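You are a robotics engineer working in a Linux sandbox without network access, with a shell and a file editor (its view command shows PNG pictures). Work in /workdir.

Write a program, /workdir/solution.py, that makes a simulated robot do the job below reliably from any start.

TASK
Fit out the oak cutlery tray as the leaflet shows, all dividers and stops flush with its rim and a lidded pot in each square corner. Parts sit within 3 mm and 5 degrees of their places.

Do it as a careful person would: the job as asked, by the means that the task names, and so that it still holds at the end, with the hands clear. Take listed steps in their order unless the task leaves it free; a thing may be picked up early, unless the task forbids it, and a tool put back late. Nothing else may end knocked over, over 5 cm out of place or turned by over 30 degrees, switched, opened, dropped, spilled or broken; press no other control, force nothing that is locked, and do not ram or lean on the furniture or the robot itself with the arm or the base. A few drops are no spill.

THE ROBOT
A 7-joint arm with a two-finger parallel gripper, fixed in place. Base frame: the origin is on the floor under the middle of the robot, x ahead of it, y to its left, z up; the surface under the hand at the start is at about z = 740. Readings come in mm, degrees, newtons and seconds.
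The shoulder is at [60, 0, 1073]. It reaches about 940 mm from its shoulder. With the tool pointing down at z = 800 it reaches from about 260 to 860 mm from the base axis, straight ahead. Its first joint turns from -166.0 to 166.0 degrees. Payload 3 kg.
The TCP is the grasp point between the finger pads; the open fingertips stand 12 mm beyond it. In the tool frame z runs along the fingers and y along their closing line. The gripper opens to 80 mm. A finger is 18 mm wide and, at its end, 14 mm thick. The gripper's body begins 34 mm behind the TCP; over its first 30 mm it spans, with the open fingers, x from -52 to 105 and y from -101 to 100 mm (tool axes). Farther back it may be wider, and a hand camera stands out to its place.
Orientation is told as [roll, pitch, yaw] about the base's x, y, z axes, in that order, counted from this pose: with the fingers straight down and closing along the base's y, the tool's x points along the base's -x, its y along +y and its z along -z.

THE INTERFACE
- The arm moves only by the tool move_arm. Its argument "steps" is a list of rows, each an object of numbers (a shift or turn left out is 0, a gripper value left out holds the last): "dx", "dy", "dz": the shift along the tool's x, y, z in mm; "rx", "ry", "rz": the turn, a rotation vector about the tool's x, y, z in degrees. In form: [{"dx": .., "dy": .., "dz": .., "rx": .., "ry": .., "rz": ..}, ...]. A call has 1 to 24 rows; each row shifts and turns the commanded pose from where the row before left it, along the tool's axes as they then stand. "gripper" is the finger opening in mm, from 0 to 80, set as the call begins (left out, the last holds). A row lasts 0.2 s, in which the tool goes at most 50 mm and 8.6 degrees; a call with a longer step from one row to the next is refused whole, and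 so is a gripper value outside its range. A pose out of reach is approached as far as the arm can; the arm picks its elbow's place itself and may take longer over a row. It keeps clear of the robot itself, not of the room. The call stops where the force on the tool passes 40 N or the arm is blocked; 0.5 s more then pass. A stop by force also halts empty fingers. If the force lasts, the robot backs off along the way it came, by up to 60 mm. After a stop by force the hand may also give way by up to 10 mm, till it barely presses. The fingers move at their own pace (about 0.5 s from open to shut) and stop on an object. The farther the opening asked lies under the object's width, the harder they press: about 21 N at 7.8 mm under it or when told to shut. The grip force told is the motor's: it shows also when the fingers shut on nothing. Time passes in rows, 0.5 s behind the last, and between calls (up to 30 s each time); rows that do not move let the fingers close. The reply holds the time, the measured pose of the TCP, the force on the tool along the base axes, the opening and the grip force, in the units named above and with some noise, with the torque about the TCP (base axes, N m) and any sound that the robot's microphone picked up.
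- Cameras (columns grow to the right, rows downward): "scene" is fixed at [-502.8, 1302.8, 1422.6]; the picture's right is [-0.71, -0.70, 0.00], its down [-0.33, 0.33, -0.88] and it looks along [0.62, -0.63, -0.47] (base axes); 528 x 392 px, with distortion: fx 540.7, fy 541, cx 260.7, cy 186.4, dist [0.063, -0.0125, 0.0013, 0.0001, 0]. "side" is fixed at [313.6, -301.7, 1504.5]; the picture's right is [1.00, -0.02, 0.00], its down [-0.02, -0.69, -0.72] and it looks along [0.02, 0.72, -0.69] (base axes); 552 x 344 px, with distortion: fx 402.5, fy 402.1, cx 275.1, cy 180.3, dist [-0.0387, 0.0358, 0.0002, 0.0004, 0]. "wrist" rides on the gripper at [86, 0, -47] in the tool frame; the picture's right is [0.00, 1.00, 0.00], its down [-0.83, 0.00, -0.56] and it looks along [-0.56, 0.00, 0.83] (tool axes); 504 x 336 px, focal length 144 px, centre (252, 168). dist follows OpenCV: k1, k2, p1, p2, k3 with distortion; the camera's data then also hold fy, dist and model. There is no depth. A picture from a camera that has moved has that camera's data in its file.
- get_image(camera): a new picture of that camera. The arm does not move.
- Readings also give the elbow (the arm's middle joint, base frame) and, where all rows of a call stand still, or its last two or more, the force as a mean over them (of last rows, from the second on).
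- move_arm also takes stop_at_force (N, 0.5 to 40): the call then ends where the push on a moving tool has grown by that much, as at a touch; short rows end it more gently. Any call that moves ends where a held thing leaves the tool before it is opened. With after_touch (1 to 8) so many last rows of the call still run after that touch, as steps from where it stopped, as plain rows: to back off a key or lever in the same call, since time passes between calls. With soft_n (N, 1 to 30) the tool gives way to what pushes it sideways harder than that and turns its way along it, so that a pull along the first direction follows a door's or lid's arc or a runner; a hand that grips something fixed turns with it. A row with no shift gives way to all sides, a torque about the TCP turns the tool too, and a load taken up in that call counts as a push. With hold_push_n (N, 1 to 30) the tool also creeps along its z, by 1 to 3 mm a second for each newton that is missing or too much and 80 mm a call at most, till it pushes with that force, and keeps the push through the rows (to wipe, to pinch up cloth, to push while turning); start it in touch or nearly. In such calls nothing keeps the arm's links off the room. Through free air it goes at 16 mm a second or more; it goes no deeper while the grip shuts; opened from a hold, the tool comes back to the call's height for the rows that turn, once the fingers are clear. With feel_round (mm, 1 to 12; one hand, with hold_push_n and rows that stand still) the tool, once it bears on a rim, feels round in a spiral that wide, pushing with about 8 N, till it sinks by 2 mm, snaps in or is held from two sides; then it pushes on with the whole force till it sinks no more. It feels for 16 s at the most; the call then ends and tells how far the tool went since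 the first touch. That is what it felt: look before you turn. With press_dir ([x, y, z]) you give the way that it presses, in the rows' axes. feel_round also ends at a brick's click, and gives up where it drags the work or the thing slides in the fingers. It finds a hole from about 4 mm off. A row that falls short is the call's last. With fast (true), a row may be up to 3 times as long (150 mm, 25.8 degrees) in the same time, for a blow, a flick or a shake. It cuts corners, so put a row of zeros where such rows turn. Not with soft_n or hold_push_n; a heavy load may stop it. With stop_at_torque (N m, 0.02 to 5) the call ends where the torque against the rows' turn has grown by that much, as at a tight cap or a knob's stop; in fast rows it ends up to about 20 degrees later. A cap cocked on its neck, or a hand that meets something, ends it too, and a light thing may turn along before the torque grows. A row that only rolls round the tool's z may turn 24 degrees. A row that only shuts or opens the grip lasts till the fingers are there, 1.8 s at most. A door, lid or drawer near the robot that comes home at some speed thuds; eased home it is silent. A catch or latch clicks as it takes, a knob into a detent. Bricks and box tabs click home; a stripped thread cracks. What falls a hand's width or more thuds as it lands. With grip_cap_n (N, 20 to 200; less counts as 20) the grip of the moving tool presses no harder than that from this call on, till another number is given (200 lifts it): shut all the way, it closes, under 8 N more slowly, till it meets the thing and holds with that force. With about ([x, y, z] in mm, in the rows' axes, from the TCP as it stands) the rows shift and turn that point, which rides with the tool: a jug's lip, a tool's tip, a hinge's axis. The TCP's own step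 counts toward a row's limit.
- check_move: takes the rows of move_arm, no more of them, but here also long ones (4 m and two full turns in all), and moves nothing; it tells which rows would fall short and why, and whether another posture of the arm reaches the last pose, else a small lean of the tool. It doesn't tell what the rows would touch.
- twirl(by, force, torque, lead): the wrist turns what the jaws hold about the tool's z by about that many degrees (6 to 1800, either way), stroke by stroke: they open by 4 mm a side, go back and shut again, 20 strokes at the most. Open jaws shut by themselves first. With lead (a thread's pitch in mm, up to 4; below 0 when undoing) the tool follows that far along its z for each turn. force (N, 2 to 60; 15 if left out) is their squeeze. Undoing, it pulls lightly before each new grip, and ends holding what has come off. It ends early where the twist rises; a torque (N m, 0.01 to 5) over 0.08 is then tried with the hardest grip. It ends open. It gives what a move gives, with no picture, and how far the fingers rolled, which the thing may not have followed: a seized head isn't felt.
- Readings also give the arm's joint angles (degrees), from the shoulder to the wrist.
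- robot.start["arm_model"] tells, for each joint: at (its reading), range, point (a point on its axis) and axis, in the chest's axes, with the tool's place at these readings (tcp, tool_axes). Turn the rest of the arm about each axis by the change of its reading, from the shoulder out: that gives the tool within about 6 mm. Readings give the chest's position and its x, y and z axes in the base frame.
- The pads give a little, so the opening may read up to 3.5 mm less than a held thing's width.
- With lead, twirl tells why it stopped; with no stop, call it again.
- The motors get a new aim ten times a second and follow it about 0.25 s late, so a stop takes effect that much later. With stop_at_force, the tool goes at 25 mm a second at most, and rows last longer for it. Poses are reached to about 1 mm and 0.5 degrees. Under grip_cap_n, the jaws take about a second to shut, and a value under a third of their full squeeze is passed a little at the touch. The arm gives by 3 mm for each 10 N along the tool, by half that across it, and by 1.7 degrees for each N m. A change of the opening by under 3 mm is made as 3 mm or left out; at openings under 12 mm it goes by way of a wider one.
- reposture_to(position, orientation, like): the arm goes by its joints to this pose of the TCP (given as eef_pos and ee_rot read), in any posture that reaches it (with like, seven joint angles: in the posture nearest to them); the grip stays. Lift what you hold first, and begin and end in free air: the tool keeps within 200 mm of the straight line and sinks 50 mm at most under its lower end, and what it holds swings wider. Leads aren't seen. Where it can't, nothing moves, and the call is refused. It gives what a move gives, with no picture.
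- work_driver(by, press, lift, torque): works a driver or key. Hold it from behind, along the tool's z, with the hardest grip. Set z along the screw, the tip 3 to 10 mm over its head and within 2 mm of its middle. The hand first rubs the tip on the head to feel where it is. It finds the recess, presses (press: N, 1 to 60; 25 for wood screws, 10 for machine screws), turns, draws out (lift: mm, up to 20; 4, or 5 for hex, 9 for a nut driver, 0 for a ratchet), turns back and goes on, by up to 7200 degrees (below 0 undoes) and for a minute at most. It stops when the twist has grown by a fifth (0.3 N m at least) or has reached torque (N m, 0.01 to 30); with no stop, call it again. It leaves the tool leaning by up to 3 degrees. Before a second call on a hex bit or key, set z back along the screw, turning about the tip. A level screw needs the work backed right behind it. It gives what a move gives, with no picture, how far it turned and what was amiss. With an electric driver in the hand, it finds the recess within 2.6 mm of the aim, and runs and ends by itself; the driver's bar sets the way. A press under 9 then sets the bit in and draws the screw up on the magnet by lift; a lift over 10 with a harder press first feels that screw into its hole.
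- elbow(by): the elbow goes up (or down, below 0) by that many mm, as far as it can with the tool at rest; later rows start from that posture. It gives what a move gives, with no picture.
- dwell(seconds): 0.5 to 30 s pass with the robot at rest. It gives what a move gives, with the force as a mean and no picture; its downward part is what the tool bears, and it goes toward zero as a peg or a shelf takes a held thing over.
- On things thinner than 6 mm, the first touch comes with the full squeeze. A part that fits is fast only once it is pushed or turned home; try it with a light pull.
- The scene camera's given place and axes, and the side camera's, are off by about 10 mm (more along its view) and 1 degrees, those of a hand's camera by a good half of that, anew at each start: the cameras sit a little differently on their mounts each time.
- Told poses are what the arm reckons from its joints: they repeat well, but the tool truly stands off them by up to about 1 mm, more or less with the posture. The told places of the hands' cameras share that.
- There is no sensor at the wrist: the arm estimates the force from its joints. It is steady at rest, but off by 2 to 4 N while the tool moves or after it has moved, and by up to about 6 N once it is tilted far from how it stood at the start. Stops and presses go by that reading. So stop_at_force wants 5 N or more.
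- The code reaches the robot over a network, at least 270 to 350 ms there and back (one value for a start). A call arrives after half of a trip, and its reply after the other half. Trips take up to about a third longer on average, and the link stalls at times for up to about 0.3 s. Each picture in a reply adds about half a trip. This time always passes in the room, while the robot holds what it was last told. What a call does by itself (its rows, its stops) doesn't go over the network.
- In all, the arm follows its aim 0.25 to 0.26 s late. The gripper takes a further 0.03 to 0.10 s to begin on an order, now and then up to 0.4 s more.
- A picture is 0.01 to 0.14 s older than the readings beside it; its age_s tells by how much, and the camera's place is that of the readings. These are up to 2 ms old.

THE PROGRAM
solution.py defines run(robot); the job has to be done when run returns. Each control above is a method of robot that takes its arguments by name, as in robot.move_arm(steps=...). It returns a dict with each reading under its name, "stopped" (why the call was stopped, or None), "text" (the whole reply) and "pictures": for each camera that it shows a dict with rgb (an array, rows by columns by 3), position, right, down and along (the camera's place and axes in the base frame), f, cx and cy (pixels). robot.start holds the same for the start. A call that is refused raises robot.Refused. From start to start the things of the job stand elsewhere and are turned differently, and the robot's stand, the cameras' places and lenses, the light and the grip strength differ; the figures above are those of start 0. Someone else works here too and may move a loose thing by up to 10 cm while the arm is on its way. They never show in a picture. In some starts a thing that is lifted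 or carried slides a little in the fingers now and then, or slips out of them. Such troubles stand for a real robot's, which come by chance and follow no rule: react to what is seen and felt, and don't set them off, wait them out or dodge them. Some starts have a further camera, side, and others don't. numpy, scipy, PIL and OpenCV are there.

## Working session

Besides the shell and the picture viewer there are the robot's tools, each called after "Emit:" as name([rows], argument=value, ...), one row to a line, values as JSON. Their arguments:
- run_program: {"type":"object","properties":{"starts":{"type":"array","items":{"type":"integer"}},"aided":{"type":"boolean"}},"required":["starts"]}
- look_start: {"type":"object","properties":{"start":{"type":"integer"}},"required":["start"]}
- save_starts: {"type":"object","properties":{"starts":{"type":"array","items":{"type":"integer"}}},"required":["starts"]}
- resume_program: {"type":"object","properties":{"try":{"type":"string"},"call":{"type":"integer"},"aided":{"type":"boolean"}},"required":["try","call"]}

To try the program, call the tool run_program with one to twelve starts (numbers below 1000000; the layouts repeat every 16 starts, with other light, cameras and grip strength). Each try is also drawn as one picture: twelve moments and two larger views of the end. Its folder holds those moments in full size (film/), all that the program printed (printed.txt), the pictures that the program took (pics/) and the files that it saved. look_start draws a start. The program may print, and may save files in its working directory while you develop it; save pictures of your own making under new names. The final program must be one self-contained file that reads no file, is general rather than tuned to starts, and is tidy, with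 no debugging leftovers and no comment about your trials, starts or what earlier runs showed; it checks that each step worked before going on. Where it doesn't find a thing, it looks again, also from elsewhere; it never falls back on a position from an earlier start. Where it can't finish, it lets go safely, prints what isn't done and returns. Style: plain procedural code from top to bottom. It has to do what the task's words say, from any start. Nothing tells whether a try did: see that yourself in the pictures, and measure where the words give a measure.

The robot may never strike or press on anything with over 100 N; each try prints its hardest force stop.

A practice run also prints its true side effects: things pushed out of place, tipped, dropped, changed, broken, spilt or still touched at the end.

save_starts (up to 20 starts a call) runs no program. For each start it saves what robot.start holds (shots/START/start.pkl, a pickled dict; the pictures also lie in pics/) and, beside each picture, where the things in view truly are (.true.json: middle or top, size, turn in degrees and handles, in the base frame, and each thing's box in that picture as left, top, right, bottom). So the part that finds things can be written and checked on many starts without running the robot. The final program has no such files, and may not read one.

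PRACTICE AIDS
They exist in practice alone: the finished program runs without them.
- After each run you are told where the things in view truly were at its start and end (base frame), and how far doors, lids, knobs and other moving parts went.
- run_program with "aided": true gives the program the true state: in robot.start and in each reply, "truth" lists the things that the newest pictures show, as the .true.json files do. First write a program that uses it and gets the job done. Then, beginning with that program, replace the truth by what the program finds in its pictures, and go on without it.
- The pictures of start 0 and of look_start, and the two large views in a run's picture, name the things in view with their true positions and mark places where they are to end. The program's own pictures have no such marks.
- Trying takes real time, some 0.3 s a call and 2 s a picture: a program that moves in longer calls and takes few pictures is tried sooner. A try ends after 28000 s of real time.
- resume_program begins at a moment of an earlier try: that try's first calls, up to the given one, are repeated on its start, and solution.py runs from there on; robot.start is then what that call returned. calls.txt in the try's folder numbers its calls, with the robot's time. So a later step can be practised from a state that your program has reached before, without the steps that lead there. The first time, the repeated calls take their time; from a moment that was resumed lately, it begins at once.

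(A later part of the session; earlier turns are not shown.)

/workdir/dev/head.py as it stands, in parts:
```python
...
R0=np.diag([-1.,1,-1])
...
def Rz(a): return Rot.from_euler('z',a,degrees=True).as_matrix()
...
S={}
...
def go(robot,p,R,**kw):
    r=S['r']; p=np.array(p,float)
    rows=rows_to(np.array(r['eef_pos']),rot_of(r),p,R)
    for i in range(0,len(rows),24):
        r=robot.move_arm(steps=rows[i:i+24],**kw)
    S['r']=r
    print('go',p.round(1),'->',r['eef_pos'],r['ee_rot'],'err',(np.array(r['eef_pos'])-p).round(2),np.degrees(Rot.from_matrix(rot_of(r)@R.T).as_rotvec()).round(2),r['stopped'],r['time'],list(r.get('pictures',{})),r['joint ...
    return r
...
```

View /workdir/dev/a.png

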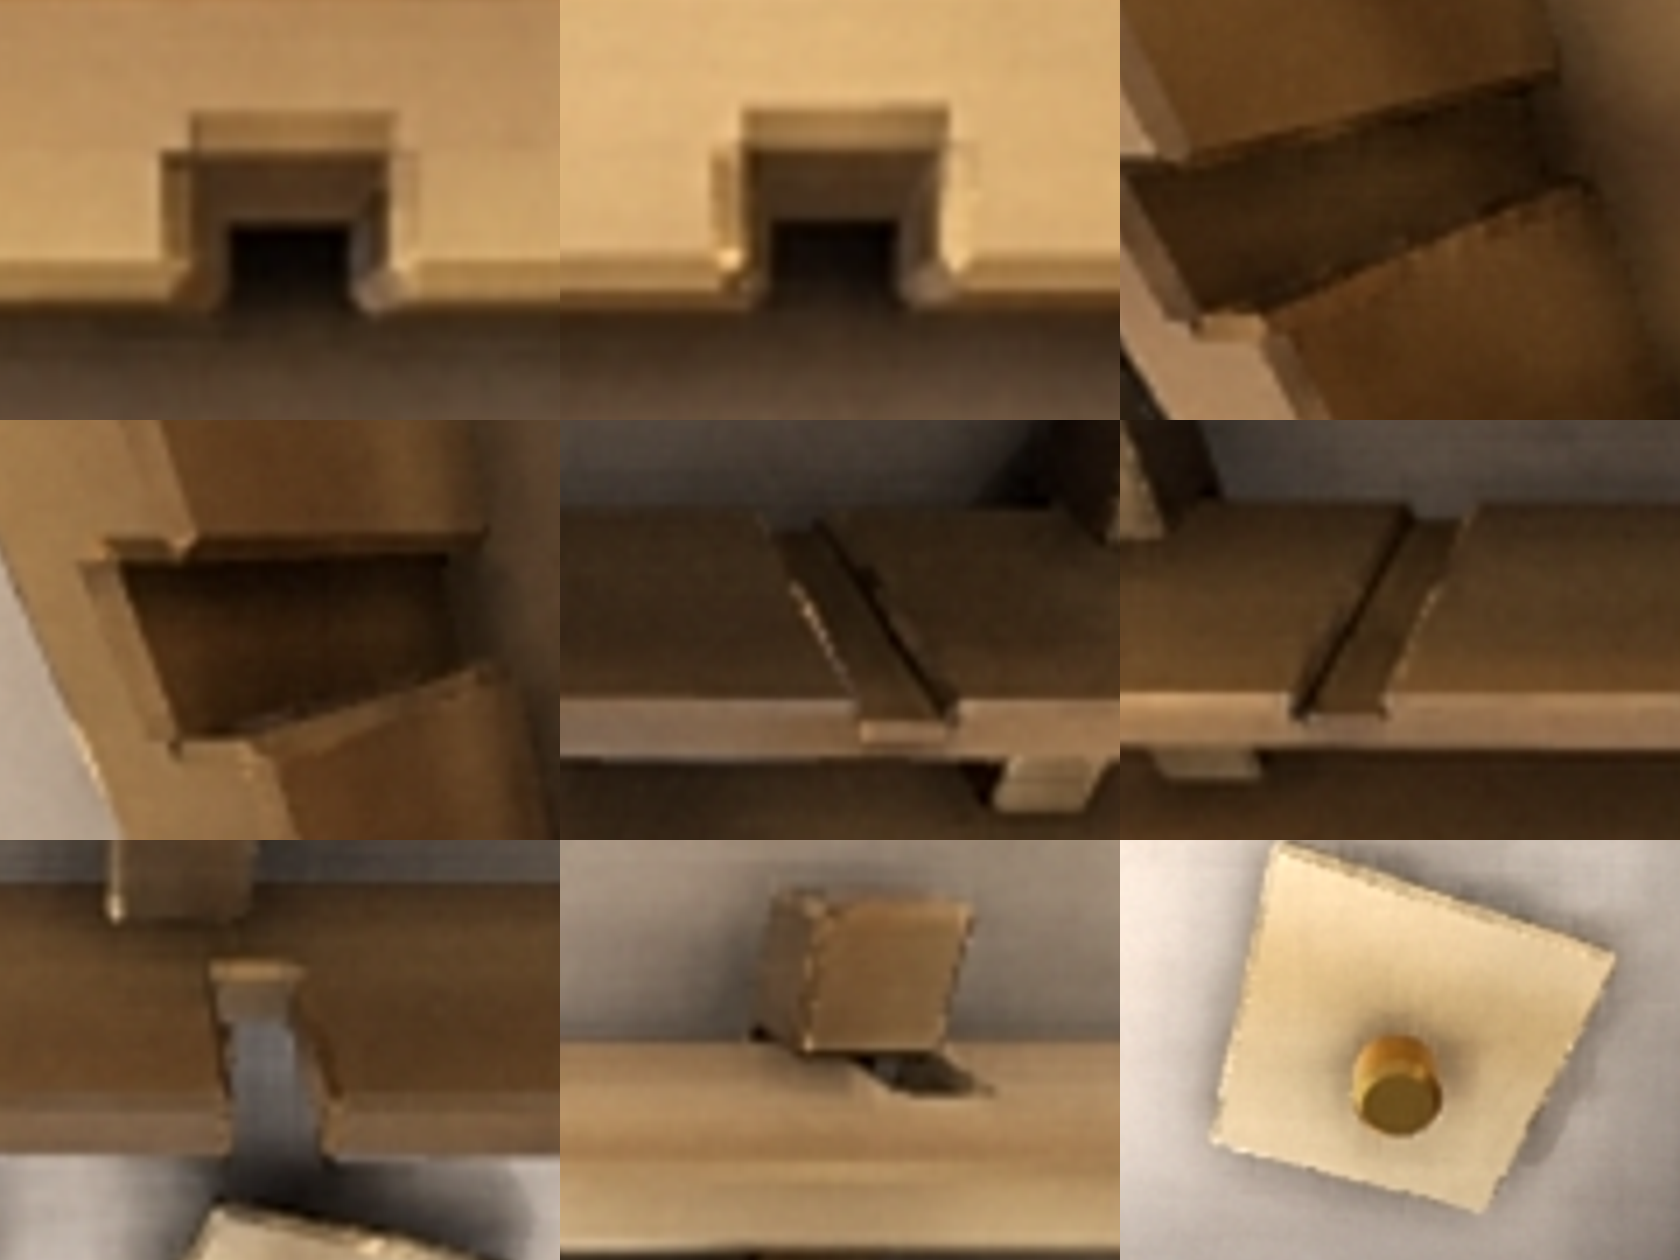

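```bash
cd /workdir; cat > dev/vis.py <<'E'
import numpy as np, cv2, pickle
from scipy.spatial.transform import Rotation as Rot
from scipy.optimize import least_squares
from scipy.ndimage import map_coordinates
def pose(p=(0,0,0),rv=(0,0,0)):
    T=np.eye(4);T[:3,:3]=Rot.from_rotvec(rv,degrees=True).as_matrix();T[:3,3]=p;return T
def flat(x,y,z,yaw): return pose((x,y,z),(0,0,yaw))
def app(T,P): return P@T[:3,:3].T+T[:3,3]
inv=np.linalg.inv
def campose(pic):
    T=np.eye(4);M=np.stack([pic['right'],pic['down'],pic['along']],1)
    u,_,v=np.linalg.svd(M);T[:3,:3]=u@v;T[:3,3]=pic['position'];return T
def proj(pic,C,P):
    q=app(inv(C),P);z=np.maximum(q[...,2],1e-3)
    return np.stack([pic['cx']-.5+pic['f']*q[...,0]/z,pic['cy']-.5+pic['f']*q[...,1]/z],-1),q[...,2]
def hidden(eye,P,boxes):
    # boxes: list of (T,lo,hi)
    h=np.zeros(len(P),bool)
    for T,B in boxes:
        Ti=inv(T);e=app(Ti,eye);d=app(Ti,P)-e
        d=np.where(np.abs(d)<1e-9,1e-9,d)
        for lo,hi in B:
            a=(np.array(lo)+.15-e)/d;b=(np.array(hi)-.15-e)/d
            t0=np.minimum(a,b).max(1);t1=np.maximum(a,b).min(1)
            h|=(t0<t1)&(t0<1)&(t1>0)
    return h
def box_edges(lo,hi,which='tvb'):
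    x0,y0,z0=lo;x1,y1,z1=hi;c=[(x0,y0),(x1,y0),(x1,y1),(x0,y1)];E=[]
    for i in range(4):
        a,b=c[i],c[(i+1)%4]
        if 't' in which:E.append(((*a,z1),(*b,z1)))
        if 'b' in which:E.append(((*a,z0),(*b,z0)))
        if 'v' in which:E.append(((*a,z0),(*a,z1)))
    return E
def overlay(pic,C,objs,k=3,gain=1.3):
    im=cv2.resize(np.clip(pic['rgb']*gain,0,255).astype(np.uint8),None,fx=k,fy=k,interpolation=cv2.INTER_CUBIC)
    bx=[(T,B) for T,E,B in objs]
    for T,E,B in objs:
        for a,b in E:
            a=np.array(a,float);b=np.array(b,float)
            P=app(T,a+np.linspace(0,1,int(np.linalg.norm(b-a)/2)+2)[:,None]*(b-a))
            uv,z=proj(pic,C,P);ok=(z>5)&~hidden(C[:3,3],P,bx)
            for u,v in uv[ok]:
                if 0<=u<504 and 0<=v<336: im[int((v+.5)*k),int((u+.5)*k)]=(0,255,255)
    return im
def ortho(pic,C,T,xr,yr,z,res,plane='z'):
    xs=np.arange(xr[0],xr[1]+1e-6,res);ys=np.arange(yr[1],yr[0]-1e-6,-res)
    X,Y=np.meshgrid(xs,ys);Z=X*0+z
    P=np.stack({'z':[X,Y,Z],'x':[Z,X,Y],'y':[X,Z,Y]}[plane],-1)
    uv,d=proj(pic,C,app(T,P))
    return cv2.remap(pic['rgb'],uv[...,0].astype('f4'),uv[...,1].astype('f4'),cv2.INTER_CUBIC)
def finger_mask(uv):
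    u,v=uv[:,0],uv[:,1]
    return (v>312)|((v>212)&(np.abs(u-252)>50)&(np.abs(u-252)<100+(v-212)*1.0))
def measure(pic,C,objs,reach,step=6):
    img=pic['rgb'].astype('f4');bx=[(T,B) for T,E,B in objs];out=[]
    for oi,(T,E,B) in enumerate(objs):
        for ei,(a,b) in enumerate(E):
            a=np.array(a,float);b=np.array(b,float);Ln=np.linalg.norm(b-a)
            s=np.linspace(0,1,200);uv,z=proj(pic,C,app(T,a+s[:,None]*(b-a)))
            ok=(z>5)&(uv[:,0]>3)&(uv[:,0]<500)&(uv[:,1]>3)&(uv[:,1]<332)
            if ok.sum()<2: continue
            s=s[ok];uv=uv[ok];l=np.linalg.norm(uv-uv[0],axis=1)
            if l[-1]<7: continue
            ss=np.interp(np.linspace(3.5,l[-1]-3.5,max(1,int((l[-1]-1)/step))) if l[-1]>13 else [l[-1]/2],l,s)
            P=app(T,a+ss[:,None]*(b-a));q,_=proj(pic,C,P)
            ok=~hidden(C[:3,3],P,bx)&~finger_mask(q)
            if not ok.any(): continue
            q=q[ok];ss=ss[ok];t=(uv[-1]-uv[0])/l[-1];n=np.array([-t[1],t[0]])
            o=np.arange(-reach-1,reach+1.01,.25);al=np.arange(-2,2.1,1)
            G=q[:,None,None]+o[None,:,None,None]*n+al[None,None,:,None]*t
            pr=cv2.remap(img,G[...,0].reshape(len(q),-1).astype('f4'),G[...,1].reshape(len(q),-1).astype('f4'),cv2.INTER_CUBIC,borderMode=cv2.BORDER_REPLICATE).reshape(len(q),len(o),len(al),3).mean(2)
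            g=np.linalg.norm(pr[:,6:]-pr[:,:-6],axis=2);oo=o[3:-3]
            pk=(g[:,1:-1]>=g[:,:-2])&(g[:,1:-1]>g[:,2:])
            sc=np.where(pk,g[:,1:-1]*np.exp(-.5*(oo[1:-1]/reach)**2),0);k=sc.argmax(1)+1;i=np.arange(len(q))
            den=g[i,k-1]-2*g[i,k]+g[i,k+1];off=oo[k]+.25*.5*(g[i,k-1]-g[i,k+1])/np.minimum(den,-1e-6)
            for j in i[(sc.max(1)>8)]:
                out.append((oi,ei,ss[j],*(q[j]+off[j]*n),*n,g[j,k[j]],off[j]))
    return np.array(out).reshape(-1,9)
E
cat > dev/ba0.py <<'E'
import sys;sys.path.insert(0,'dev')
from vis import *
from PIL import Image
L=pickle.load(open('runs/004_start10/log.pkl','rb'))
def model(p):
    T=flat(p[0],p[1],740+p[2],p[3]);o=[]
    a,b,h=171+p[4],141+p[5],50
    o.append((T,box_edges((-a,-b,0),(a,b,h),'t'),[((-a,-b,0),(-a+10,b,h)),((a-10,-b,0),(a,b,h)),((-a,-b,0),(a,-b+10,h)),((-a,b-10,0),(a,b,h))]))
    for i,x in enumerate((-225,-271.67,-318.33,-365)):
        lo,hi=(-4-p[6],-134.5,4),(4+p[6],134.5,48+p[7])
        o.append((T@flat(x+p[8+i],-13+p[12],0,0),box_edges(lo,hi,'t'),[(lo,hi)]))
    return o
p=np.r_[505,150,0,-90,np.zeros(9),np.zeros(6),0]
def cam(l,p): return campose(l['pic'])@pose(p[13:16],p[16:19])
def pic(l,p): return dict(l['pic'],f=l['pic']['f']+p[19])
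for reach in (10,8,5,3,2,2):
    M=[measure(pic(l,p),cam(l,p),model(p),reach) for l in L]
    def res(p,split=False):
        o=model(p);r=[]
        for l,m in zip(L,M):
            if not len(m): r.append(np.zeros(0));continue
            P=np.zeros((len(m),3))
            for oi,(T,E,B) in enumerate(o):
                k=m[:,0]==oi;E=np.array(E,float)[m[k,1].astype(int)];P[k]=app(T,E[:,0]+m[k,2:3]*(E[:,1]-E[:,0]))
            uv,_=proj(pic(l,p),cam(l,p),P);r.append(((uv-m[:,3:5])*m[:,5:7]).sum(1))
        if split: return r
        return np.r_[np.concatenate(r),p[4:13]*(1 if reach<4 else 100),p[19]*(.1 if reach<4 else 100)]
    p=least_squares(res,p,loss='cauchy',f_scale=reach/6).x
    r=res(p);print(reach,len(r),np.median(np.abs(r)).round(3),p.round(2))
print([np.median(np.abs(r)).round(2) for r in res(p,True) if len(r)])
np.save('dev/p0.npy',p)
Image.fromarray(overlay(pic(L[0],p),cam(L[0],p),model(p))).save('dev/a.png')
E
python3 dev/ba0.py
```

```text
10 4828 0.71 [ 5.0517e+02  1.4990e+02 -4.5200e+00 -8.9990e+01 -1.0000e-02 -1.5000e-01
 -4.8000e-01  2.2000e-01  0.0000e+00 -0.0000e+00  0.0000e+00  7.0000e-01
  0.0000e+00 -7.4000e-01 -1.6900e+00  5.6100e+00  3.0000e-02 -1.5000e-01
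 -1.0000e-01  0.0000e+00]
8 4836 0.603 [ 5.0522e+02  1.4989e+02 -3.8000e+00 -8.9980e+01 -0.0000e+00 -1.7000e-01
 -2.7000e-01  0.0000e+00  0.0000e+00 -0.0000e+00  0.0000e+00  2.3000e-01
  0.0000e+00 -7.8000e-01 -1.2000e+00  5.1000e+00  7.0000e-02 -1.6000e-01
 -1.1000e-01  0.0000e+00]
5 4830 0.385 [ 5.0524e+02  1.4995e+02  1.0910e+01 -8.9980e+01  9.0000e-02 -7.0000e-02
  0.0000e+00 -1.5000e-01 -0.0000e+00 -0.0000e+00  0.0000e+00 -0.0000e+00
  0.0000e+00 -8.7000e-01  7.2100e+00 -7.1700e+00  1.2000e-01 -1.4000e-01
 -1.0000e-01  0.0000e+00]
3 4832 0.295 [ 5.0527e+02  1.4996e+02  1.7090e+01 -8.9990e+01  1.4000e-01 -2.0000e-02
  9.0000e-02 -1.9000e-01 -6.0000e-02 -1.0000e-01  4.0000e-02 -7.0000e-02
 -6.0000e-02 -9.1000e-01  1.0730e+01 -1.2450e+01  1.2000e-01 -1.2000e-01
 -9.0000e-02  1.9000e-01]
2 4776 0.27 [ 5.0531e+02  1.4997e+02  1.7110e+01 -9.0000e+01  1.7000e-01  2.0000e-02
  1.1000e-01 -1.6000e-01 -5.0000e-02 -1.0000e-01  3.0000e-02 -6.0000e-02
 -2.0000e-01 -8.9000e-01  1.0780e+01 -1.2470e+01  1.4000e-01 -1.2000e-01
 -1.0000e-01  1.6000e-01]
2 4774 0.271 [ 5.0531e+02  1.4997e+02  1.7060e+01 -9.0000e+01  1.7000e-01  2.0000e-02
  1.1000e-01 -1.6000e-01 -6.0000e-02 -1.0000e-01  2.0000e-02 -6.0000e-02
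 -2.0000e-01 -8.9000e-01  1.0750e+01 -1.2430e+01  1.4000e-01 -1.2000e-01
 -1.0000e-01  1.6000e-01]
[np.float64(0.21), np.float64(0.42), np.float64(0.3), np.float64(0.25), np.float64(0.12), np.float64(0.22), np.float64(0.3), np.float64(0.34), np.float64(0.24), np.float64(0.24), np.float64(0.23), np.float64(0.38), np.float64(0.54), np.float64(0.3), np.float64(0.41), np.float64(0.23), np.float64(0.3), np.float64(0.2), np.float64(0.57), np.float64(0.23), np.float64(0.17), np.float64(0.18), np.float64(0.35), np.float64(0.17), np.float64(0.39), np.float64(0.1)]Traceback (most recent call last):
  File "/workdir/dev/ba0.py", line 32, in <module>
    Image.fromarray(overlay(pic(L[0],p),cam(L[0],p),model(p))).save('dev/a.png')
                    ~~~~~~~^^^^^^^^^^^^^^^^^^^^^^^^^^^^^^^^^^
  File "/workdir/dev/vis.py", line 44, in overlay
    if 0<=u<504 and 0<=v<336: im[int((v+.5)*k),int((u+.5)*k)]=(0,255,255)
                              ~~^^^^^^^^^^^^^^^^^^^^^^^^^^^^^
IndexError: index 1512 is out of bounds for axis 1 with size 1512
```

View /workdir/dev/a.png

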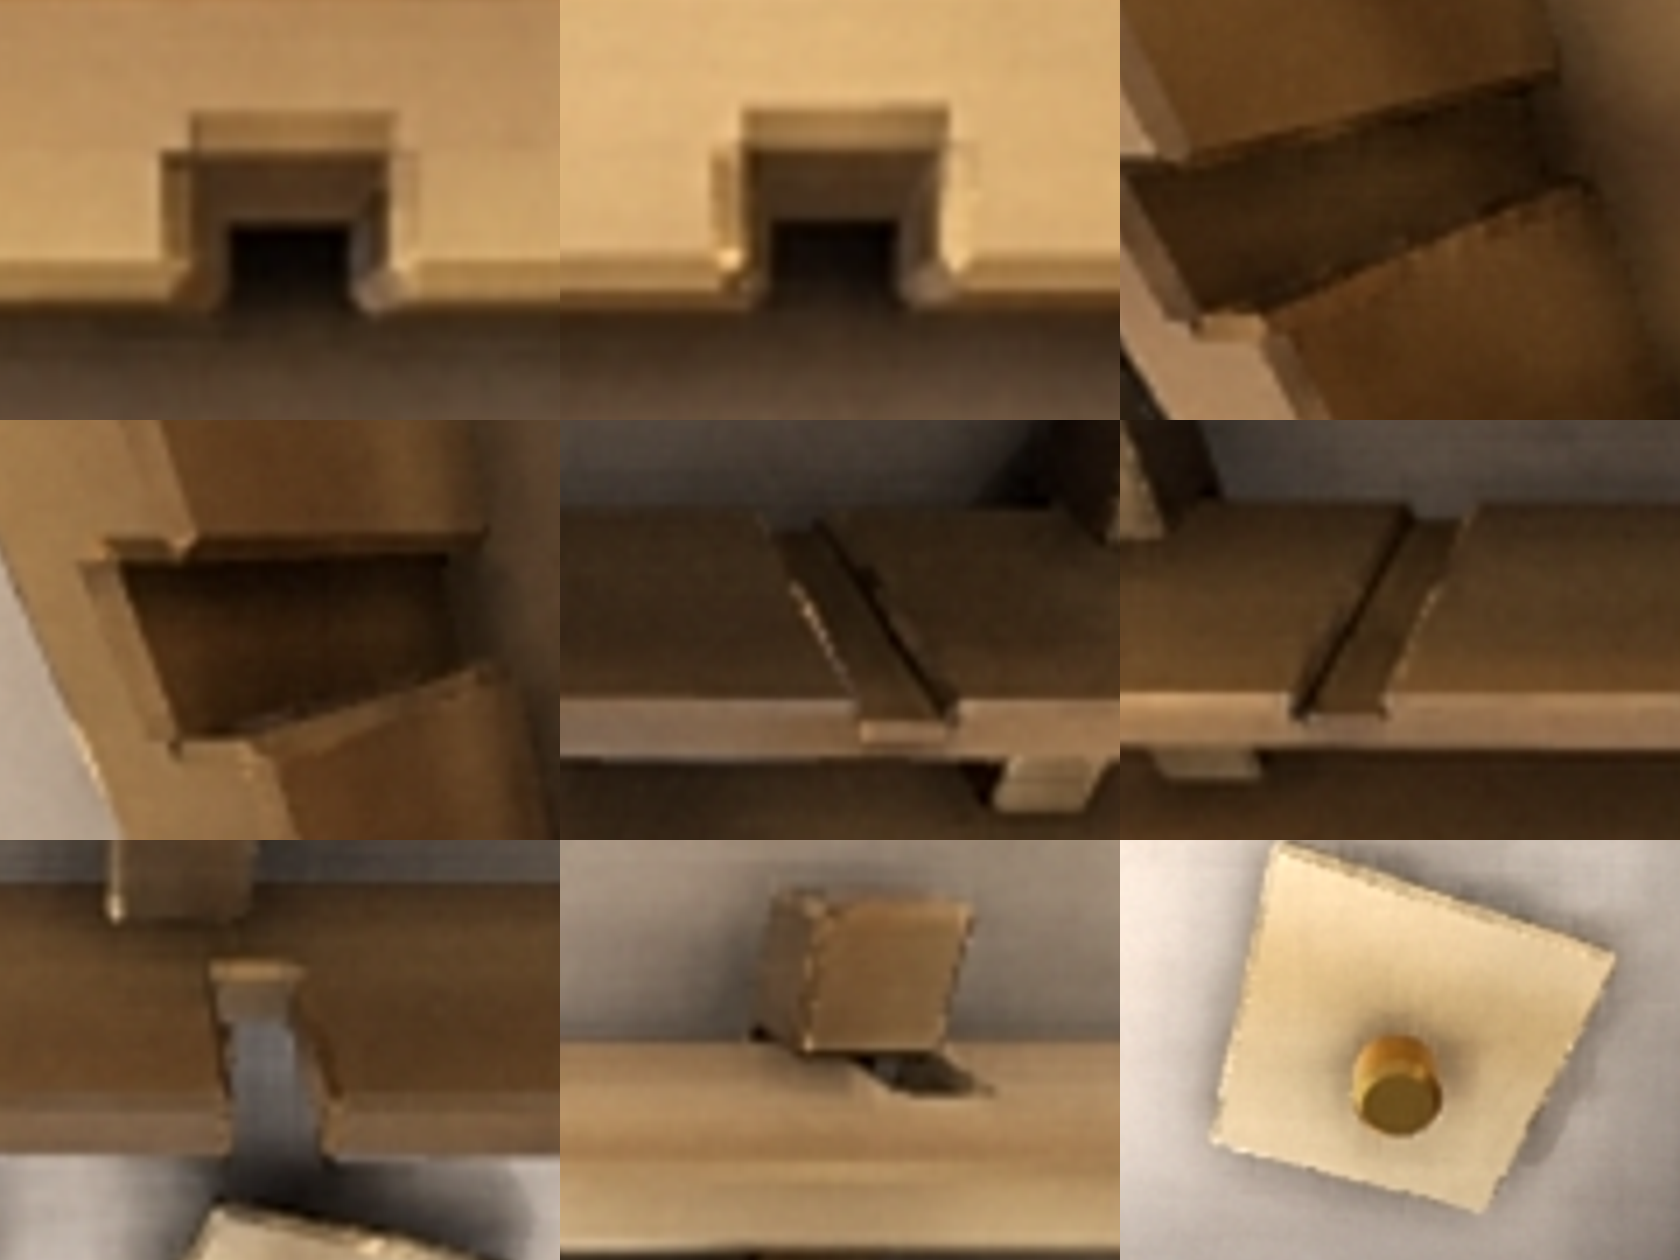

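```bash
cd /workdir; sed -i 's/if 0<=u<504 and 0<=v<336/if 0<=u<503 and 0<=v<335/' dev/vis.py; sed -i 's/return np.r_\[np.concatenate(r),/return np.r_[np.concatenate(r),p[2]*100,/; s/^from PIL import Image/from PIL import Image\nnp.set_printoptions(suppress=True,linewidth=200)/' dev/ba0.py
cat >> dev/ba0.py <<'E'
from PIL import ImageDraw
T=model(p)[0][0]
def tile(i,xr,yr,z,plane='z',res=.075,gain=1.5,T=T):
    im=Image.fromarray(np.clip(ortho(pic(L[i],p),cam(L[i],p),T,xr,yr,z,res,plane)*gain,0,255).astype('u1'));d=ImageDraw.Draw(im)
    for x in range(int(np.ceil(xr[0])),int(xr[1])+1):
        u=(x-xr[0])/res;d.line((u,0,u,12 if x%5==0 else 5),fill='cyan')
        if x%5==0:d.text((u+2,12),str(x),fill='cyan');d.line((u,0,u,im.size[1]),fill='cyan') if 0 else 0
    for y in range(int(np.ceil(yr[0])),int(yr[1])+1):
        v=(yr[1]-y)/res;d.line((0,v,12 if y%5==0 else 5,v),fill='cyan')
        if y%5==0:d.text((14,v-5),str(y),fill='cyan')
        if y%5==0:
          for x in range(int(np.ceil(xr[0]/5))*5,int(xr[1])+1,5):
            u=(x-xr[0])/res;d.line((u-2,v,u+2,v),fill='cyan');d.line((u,v-2,u,v+2),fill='cyan')
    return im
ts=[tile(2,(-115,-85),(-148,-123),50),tile(3,(85,115),(-148,-123),50),tile(2,(-175,-145),(-148,-123),50),tile(3,(145,175),(-148,-123),50),
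 tile(10,(-178,-148),(55,80),50),tile(10,(-178,-148),(-60,-35),50),tile(20,(148,178),(-60,-35),50),tile(12,(-115,-85),(123,148),50),
 tile(1,(-48,-18),(-148,-123),50),tile(1,(18,48),(-148,-123),50),tile(4,(148,178),(55,80),50),tile(5,(-178,-148),(55,80),50)]
M=Image.new('RGB',(405*4,338*3))
for i,t in enumerate(ts):M.paste(t,((i%4)*405,(i//4)*338))
M.save('dev/b.png')
E
python3 dev/ba0.py | tail -2 | cut -c1-250
```

```text
2 4770 0.272 [505.41 149.98   0.   -90.     0.2    0.06   0.11  -0.14  -0.07  -0.13  -0.    -0.09  -0.28  -0.83   1.2    1.68   0.14  -0.13  -0.09   0.16]
[np.float64(0.22), np.float64(0.44), np.float64(0.28), np.float64(0.25), np.float64(0.11), np.float64(0.2), np.float64(0.31), np.float64(0.3), np.float64(0.21), np.float64(0.25), np.float64(0.22), np.float64(0.38), np.float64(0.55), np.float64(0.33),
```

View /workdir/dev/b.png

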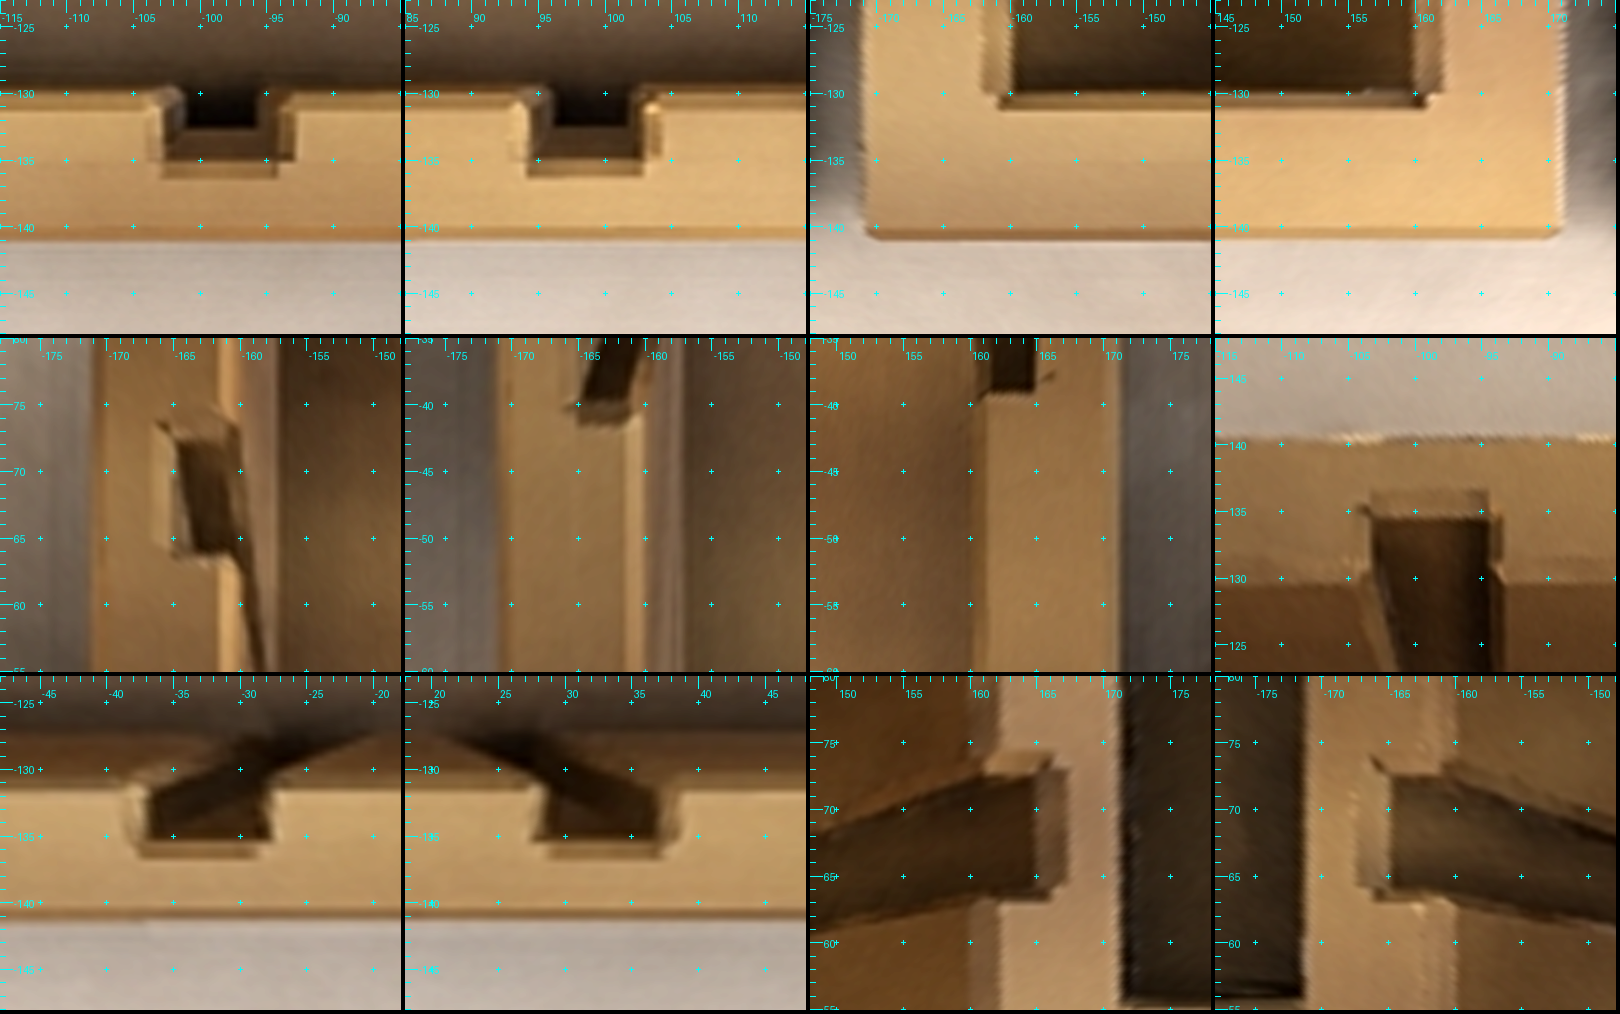

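```bash
cd /workdir; python3 - <<'E'
import re
s=open('dev/ba0.py').read()
head=s[:s.index('for reach in')]
tile=s[s.index('from PIL import ImageDraw'):s.index('ts=[')]
open('dev/ba1.py','w').write(head+"p=np.load('dev/p0.npy')\n"+tile)
E
cat dev/ba1.py > dev/t.py; cat >> dev/t.py <<'E'
def grid(ts,cols,out):
    w=max(t.size[0] for t in ts)+4;h=max(t.size[1] for t in ts)+4
    M=Image.new('RGB',(w*cols,h*((len(ts)+cols-1)//cols)))
    for i,t in enumerate(ts):M.paste(t,((i%cols)*w,(i//cols)*h))
    M.save(out)
r=.17
ts=[tile(9,(-85,-15),(-5,55),-267.7,'x',r,2),tile(16,(-85,-15),(-5,55),-322.3,'x',r,2),tile(11,(25,95),(-5,55),-229+8,'x',r,2),tile(16,(25,95),(-5,55),-369,'x',r,2),
 tile(20,(-115,-45),(-5,55),221,'x',r,2),tile(20,(-155,-85),(-5,55),221,'x',r,2),tile(14,(15,85),(-5,55),229,'x',r,2),tile(22,(265,335),(-5,55),-139,'y',r,2)]
Tp=flat(605,-186,740,-141);Tl=flat(442,-157,740,-18)
ts+=[tile(25,(-35,35),(-32,32),56,'z',r,3,Tp),tile(24,(-35,35),(-32,32),11,'z',r,1.2,Tl),tile(14,(-35,35),(-32,32),11,'z',r,1.2,Tl),tile(14,(-35,35),(-32,32),26,'z',r,1.2,Tl)]
grid(ts,4,'dev/b.png')
E
python3 dev/t.py
```

```text
(no output)
```

View /workdir/dev/b.png

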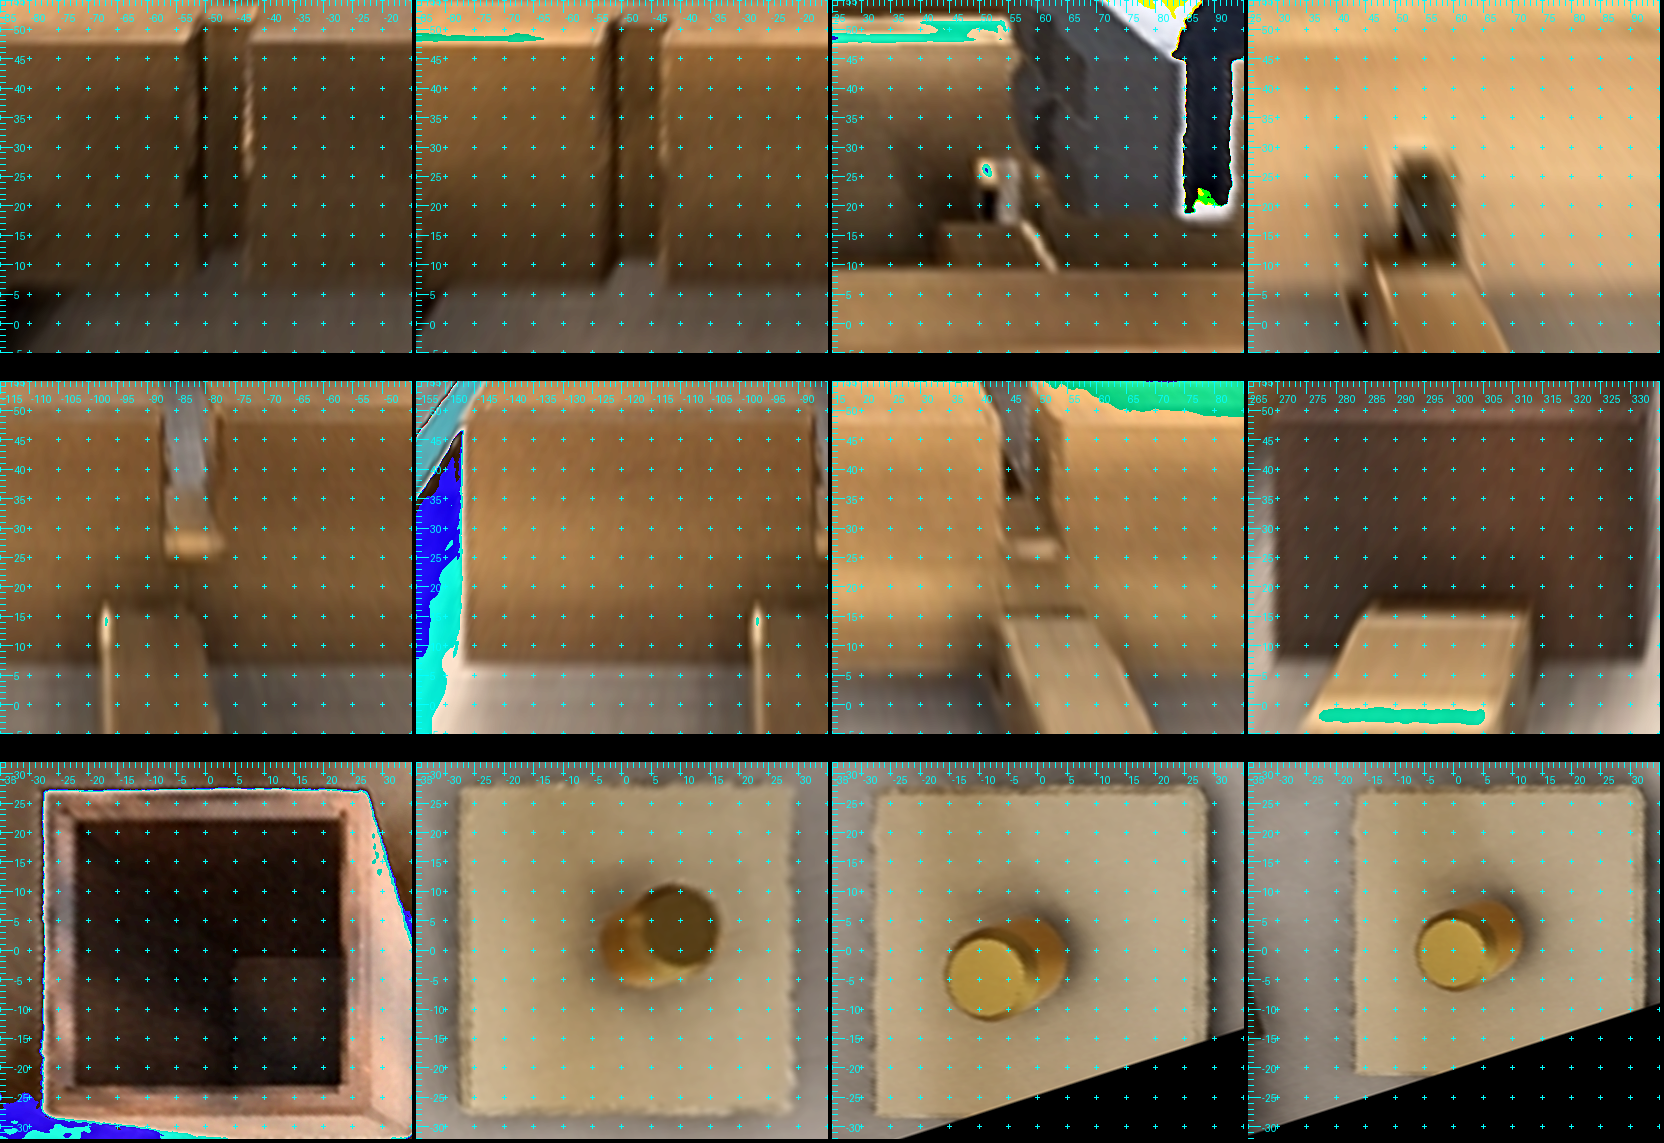

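```bash
cd /workdir; cat dev/head.py > solution.py; cat >> solution.py <<'E'
def run(robot):
    S['r']=robot.start
    T=np.array([505,150,740.]); Rt=Rz(-90)
    def W(x,y,z): return T+Rt@np.array([x,y,z])
    r=go(robot,W(0,0,150),R0)
    out=[]
    for k,st,n in (('rz',.1,20),('rz',-.1,12),('dy',.25,20),('dy',-.25,12),('dz',.25,20),('dz',-.25,8)):
        v=[]
        for i in range(n):
            r=robot.move_arm(steps=[{k:st}]); v.append(r['eef_pos']+r['ee_rot']+r['joint angles'])
        out.append((k,st,np.array(v)))
    for rep in range(2):
      for n in (1,10):
        v=[]
        for i in range(5):
            robot.move_arm(steps=[dict(dx=5*(-1)**i,dy=5,dz=-5,rz=3*(-1)**i)])
            r=robot.move_arm(steps=[dict(rz=-3*(-1)**i/n)]*n+[dict(dx=-5*(-1)**i/n,dy=-5/n,dz=5/n)]*n);v.append(r['eef_pos']+r['ee_rot']+r['joint angles'])
            r=robot.move_arm(steps=[{}]);v.append(r['eef_pos']+r['ee_rot']+r['joint angles'])
        out.append(('return',n,np.array(v)))
    pickle.dump(out,open('out.pkl','wb'))
    print(robot.check_move(steps=[dict(dx=-500)]))
    print(robot.check_move(steps=[dict(dx=-50),dict(rz=200)]))
    for g in (40,20,12,0,30): 
        r=robot.move_arm(steps=[{}],gripper=g); print(g,r['time'],r['gripper_width'],r['gripper_force']); robot.get_image(camera='wrist')
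E
```

```text
(no output)
```

Emit:
run_program(starts=[10])

```text
start 10: the program ran to its end; ended at 218 s after 165 calls; force stops 0; side effects: none; picture: runs/005_start10/film.png
truly, at the start (base frame, mm): cross divider middle [521.0, -75.0, 766.0], turned 0.0 degrees; housed divider middle [492.0, 468.0, 766.0], turned -90.0 degrees; plain divider middle [492.0, 375.0, 766.0], turned -90.0 degrees; plain divider middle [492.0, 515.0, 766.0], turned -90.0 degrees; housed divider middle [492.0, 422.0, 766.0], turned -90.0 degrees; lane stop middle [370.0, -150.0, 766.0], turned -90.0 degrees; walnut pot middle [605.0, -186.0, 768.0], turned -141.0 degrees; pot lid middle [442.0, -157.0, 753.0], turned -18.0 degrees; lane stop middle [370.0, -245.0, 766.0], turned -90.0 degrees; walnut pot middle [428.0, -349.0, 768.0], turned 90.0 degrees; pot lid middle [586.0, -293.0, 753.0], turned 62.0 degrees; oak cutlery tray middle [505.0, 150.0, 765.0], turned -90.0 degrees
truly, at the end (base frame, mm): cross divider middle [521.0, -75.0, 766.0], turned 0.0 degrees; housed divider middle [492.0, 468.0, 766.0], turned -90.0 degrees; plain divider middle [492.0, 375.0, 766.0], turned -90.0 degrees; plain divider middle [492.0, 515.0, 766.0], turned -90.0 degrees; housed divider middle [492.0, 422.0, 766.0], turned -90.0 degrees; lane stop middle [370.0, -150.0, 766.0], turned -90.0 degrees; walnut pot middle [605.0, -186.0, 768.0], turned -141.0 degrees; pot lid middle [442.0, -157.0, 753.0], turned -18.0 degrees; lane stop middle [370.0, -245.0, 766.0], turned -90.0 degrees; walnut pot middle [428.0, -349.0, 768.0], turned 90.0 degrees; pot lid middle [586.0, -293.0, 753.0], turned 62.0 degrees; oak cutlery tray middle [505.0, 150.0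, 765.0], turned -90.0 degrees; leaflet middle [839.0, 181.0, 873.0], turned -93.0 degrees
go [505. 150. 890.] -> [505.3, 150.8, 890.8] [0.0, 0.0, 0.1] err [0.3 0.8 0.8] [0.  0.  0.1] None 2.9 [] [31.7, 5.1, -12.8, 143.2, 2.1, 31.7, 17.2]
{'stopped': None, 'text': 'would fall short: row 1 (row 1: the arm is stretched; short by 151.0 mm and 0.0 degrees; no clear posture reaches the last pose from here)', 'would fall short': 'row 1 (row 1: the arm is stretched; short by 151.0 mm and 0.0 degrees; no clear posture reaches the last pose from here)', 'pictures': {}}
{'stopped': None, 'text': 'would fall short: row 2 (row 2: joint 7 at its end (1 is at the shoulder); short by 0.0 mm and 51.0 degrees; another posture of the arm reaches the last pose)', 'would fall short': 'row 2 (row 2: joint 7 at its end (1 is at the shoulder); short by 0.0 mm and 51.0 degrees; another posture of the arm reaches the last pose)', 'pictures': {}}
40 209.9 40.0 0.0
20 211.7 20.0 0.0
12 213.4 12.0 0.1
0 215.3 0.0 16.6
30 217.1 30.0 0.0
```

```bash
cd /workdir; python3 -c "
import pickle,numpy as np
np.set_printoptions(suppress=True,linewidth=200,precision=1)
o=pickle.load(open('runs/005_start10/out.pkl','rb'))
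for k,st,v in o:
    print(k,st)
    if k=='rz': print(v[:,5])
    elif k=='dy': print(v[:,1]);print(v[:,0]);print(v[:,5]);print(v[:,6])
    elif k=='dz': print(v[:,2]);print(v[:,0]);print(v[:,4])
    else: print(v[:,:6].T)
from PIL import Image
import glob
fs=sorted(glob.glob('runs/005_start10/pics/*wrist.png'))
M=Image.new('RGB',(504*3,336*2))
for i,f in enumerate(fs): M.paste(Image.open(f),((i%3)*504,(i//3)*336))
M.save('dev/b.png')
"
```

```text
rz 0.1
[ 0.   0.   0.  -0.5 -0.5 -0.5 -0.5 -0.5 -1.  -1.  -1.  -1.  -1.  -1.5 -1.5 -1.5 -1.5 -1.5 -2.  -2. ]
rz -0.1
[-2.  -2.  -2.  -1.5 -1.5 -1.5 -1.5 -1.5 -1.  -1.  -1.  -1. ]
dy 0.25
[149.4 149.4 150.8 150.8 150.8 150.8 150.8 150.8 151.6 151.5 151.5 151.5 151.5 153.  152.9 152.9 152.9 152.9 152.9 154.1]
[504.6 504.6 505.  505.  505.  505.  505.  505.  504.6 504.6 504.6 504.6 504.6 504.9 504.8 504.8 504.8 504.8 504.8 504.2]
[-1. -1. -1. -1. -1. -1. -1. -1. -1. -1. -1. -1. -1. -1. -1. -1. -1. -1. -1. -1.]
[31.6 31.6 31.7 31.7 31.7 31.7 31.7 31.7 31.8 31.8 31.8 31.8 31.8 31.8 31.8 31.8 31.8 31.8 31.8 31.9]
dy -0.25
[154.  154.  152.9 152.9 152.9 152.9 152.9 152.3 152.3 152.3 151.7 151.8]
[504.2 504.2 504.9 504.9 504.9 504.9 504.9 505.4 505.4 505.4 504.8 504.9]
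[-1. -1. -1. -1. -1. -1. -1. -1. -1. -1. -1. -1.]
[31.9 31.9 31.8 31.8 31.8 31.8 31.8 31.7 31.7 31.7 31.7 31.7]
dz 0.25
[889.6 889.6 889.6 888.6 888.7 888.7 888.7 888.7 887.7 887.8 887.8 887.8 887.8 886.7 886.7 886.6 886.7 886.7 886.7 885.8]
[504.9 504.9 504.9 504.7 504.8 504.8 504.8 504.8 504.8 504.9 504.9 504.9 504.9 504.7 504.8 504.7 504.7 504.7 504.7 504.6]
[0. 0. 0. 0. 0. 0. 0. 0. 0. 0. 0. 0. 0. 0. 0. 0. 0. 0. 0. 0.]
dz -0.25
[885.8 885.8 886.6 886.5 886.5 886.5 886.5 887.8]
[504.6 504.6 504.8 504.8 504.8 504.8 504.8 504.8]
[0. 0. 0. 0. 0. 0. 0. 0.]
return 1
[[504.9 504.9 504.5 504.6 504.7 504.7 504.4 504.6 504.2 504.2]
 [151.1 151.2 151.3 151.5 151.1 151.2 151.5 151.6 151.4 151.4]
 [887.1 887.3 887.3 887.2 887.3 887.5 887.2 887.3 887.2 887.5]
 [  0.    0.    0.    0.    0.    0.    0.1   0.    0.    0. ]
 [  0.1   0.    0.    0.    0.   -0.1  -0.2  -0.2  -0.1  -0.1]
 [ -0.6  -0.6  -0.7  -0.7  -0.8  -0.8  -0.9  -0.9  -0.7  -0.7]]
return 10
[[504.9 504.9 504.4 504.5 504.7 504.7 505.  505.  504.9 504.8]
 [151.2 151.2 151.6 151.7 151.1 151.2 151.5 151.6 151.4 151.5]
 [887.2 887.3 887.6 887.6 887.  887.1 887.3 887.4 887.9 888. ]
 [  0.    0.    0.    0.    0.    0.    0.    0.    0.    0. ]
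 [ -0.1  -0.1  -0.1  -0.1  -0.1  -0.1  -0.1  -0.1  -0.1  -0.1]
 [ -1.   -1.   -0.9  -0.9  -0.6  -0.6  -0.9  -0.9  -0.6  -0.6]]
return 1
[[504.8 504.8 504.5 504.7 505.2 505.2 504.2 505.  504.1 504.1]
 [151.2 151.5 151.5 151.7 150.6 150.9 151.5 151.5 151.1 151.3]
 [887.  887.2 887.2 887.4 887.3 887.5 887.9 887.5 887.4 887.7]
 [  0.    0.    0.    0.    0.    0.    0.    0.    0.    0. ]
 [  0.   -0.1  -0.1  -0.1   0.    0.    0.    0.    0.1   0. ]
 [ -0.6  -0.6  -0.9  -0.8  -0.9  -0.9  -0.5  -0.5  -0.7  -0.7]]
return 10
[[504.9 504.9 504.8 504.7 504.3 504.3 504.7 504.8 504.3 504.3]
 [151.9 151.9 151.2 151.1 151.6 151.7 151.7 151.8 151.1 151.2]
 [887.5 887.5 888.  887.  887.3 887.4 887.2 887.3 887.4 887.5]
 [  0.    0.    0.    0.    0.    0.    0.    0.    0.    0. ]
 [  0.    0.    0.    0.    0.    0.    0.    0.    0.    0. ]
 [ -0.8  -0.8  -0.9  -0.9  -0.8  -0.8  -0.6  -0.6  -0.9  -0.9]]
```

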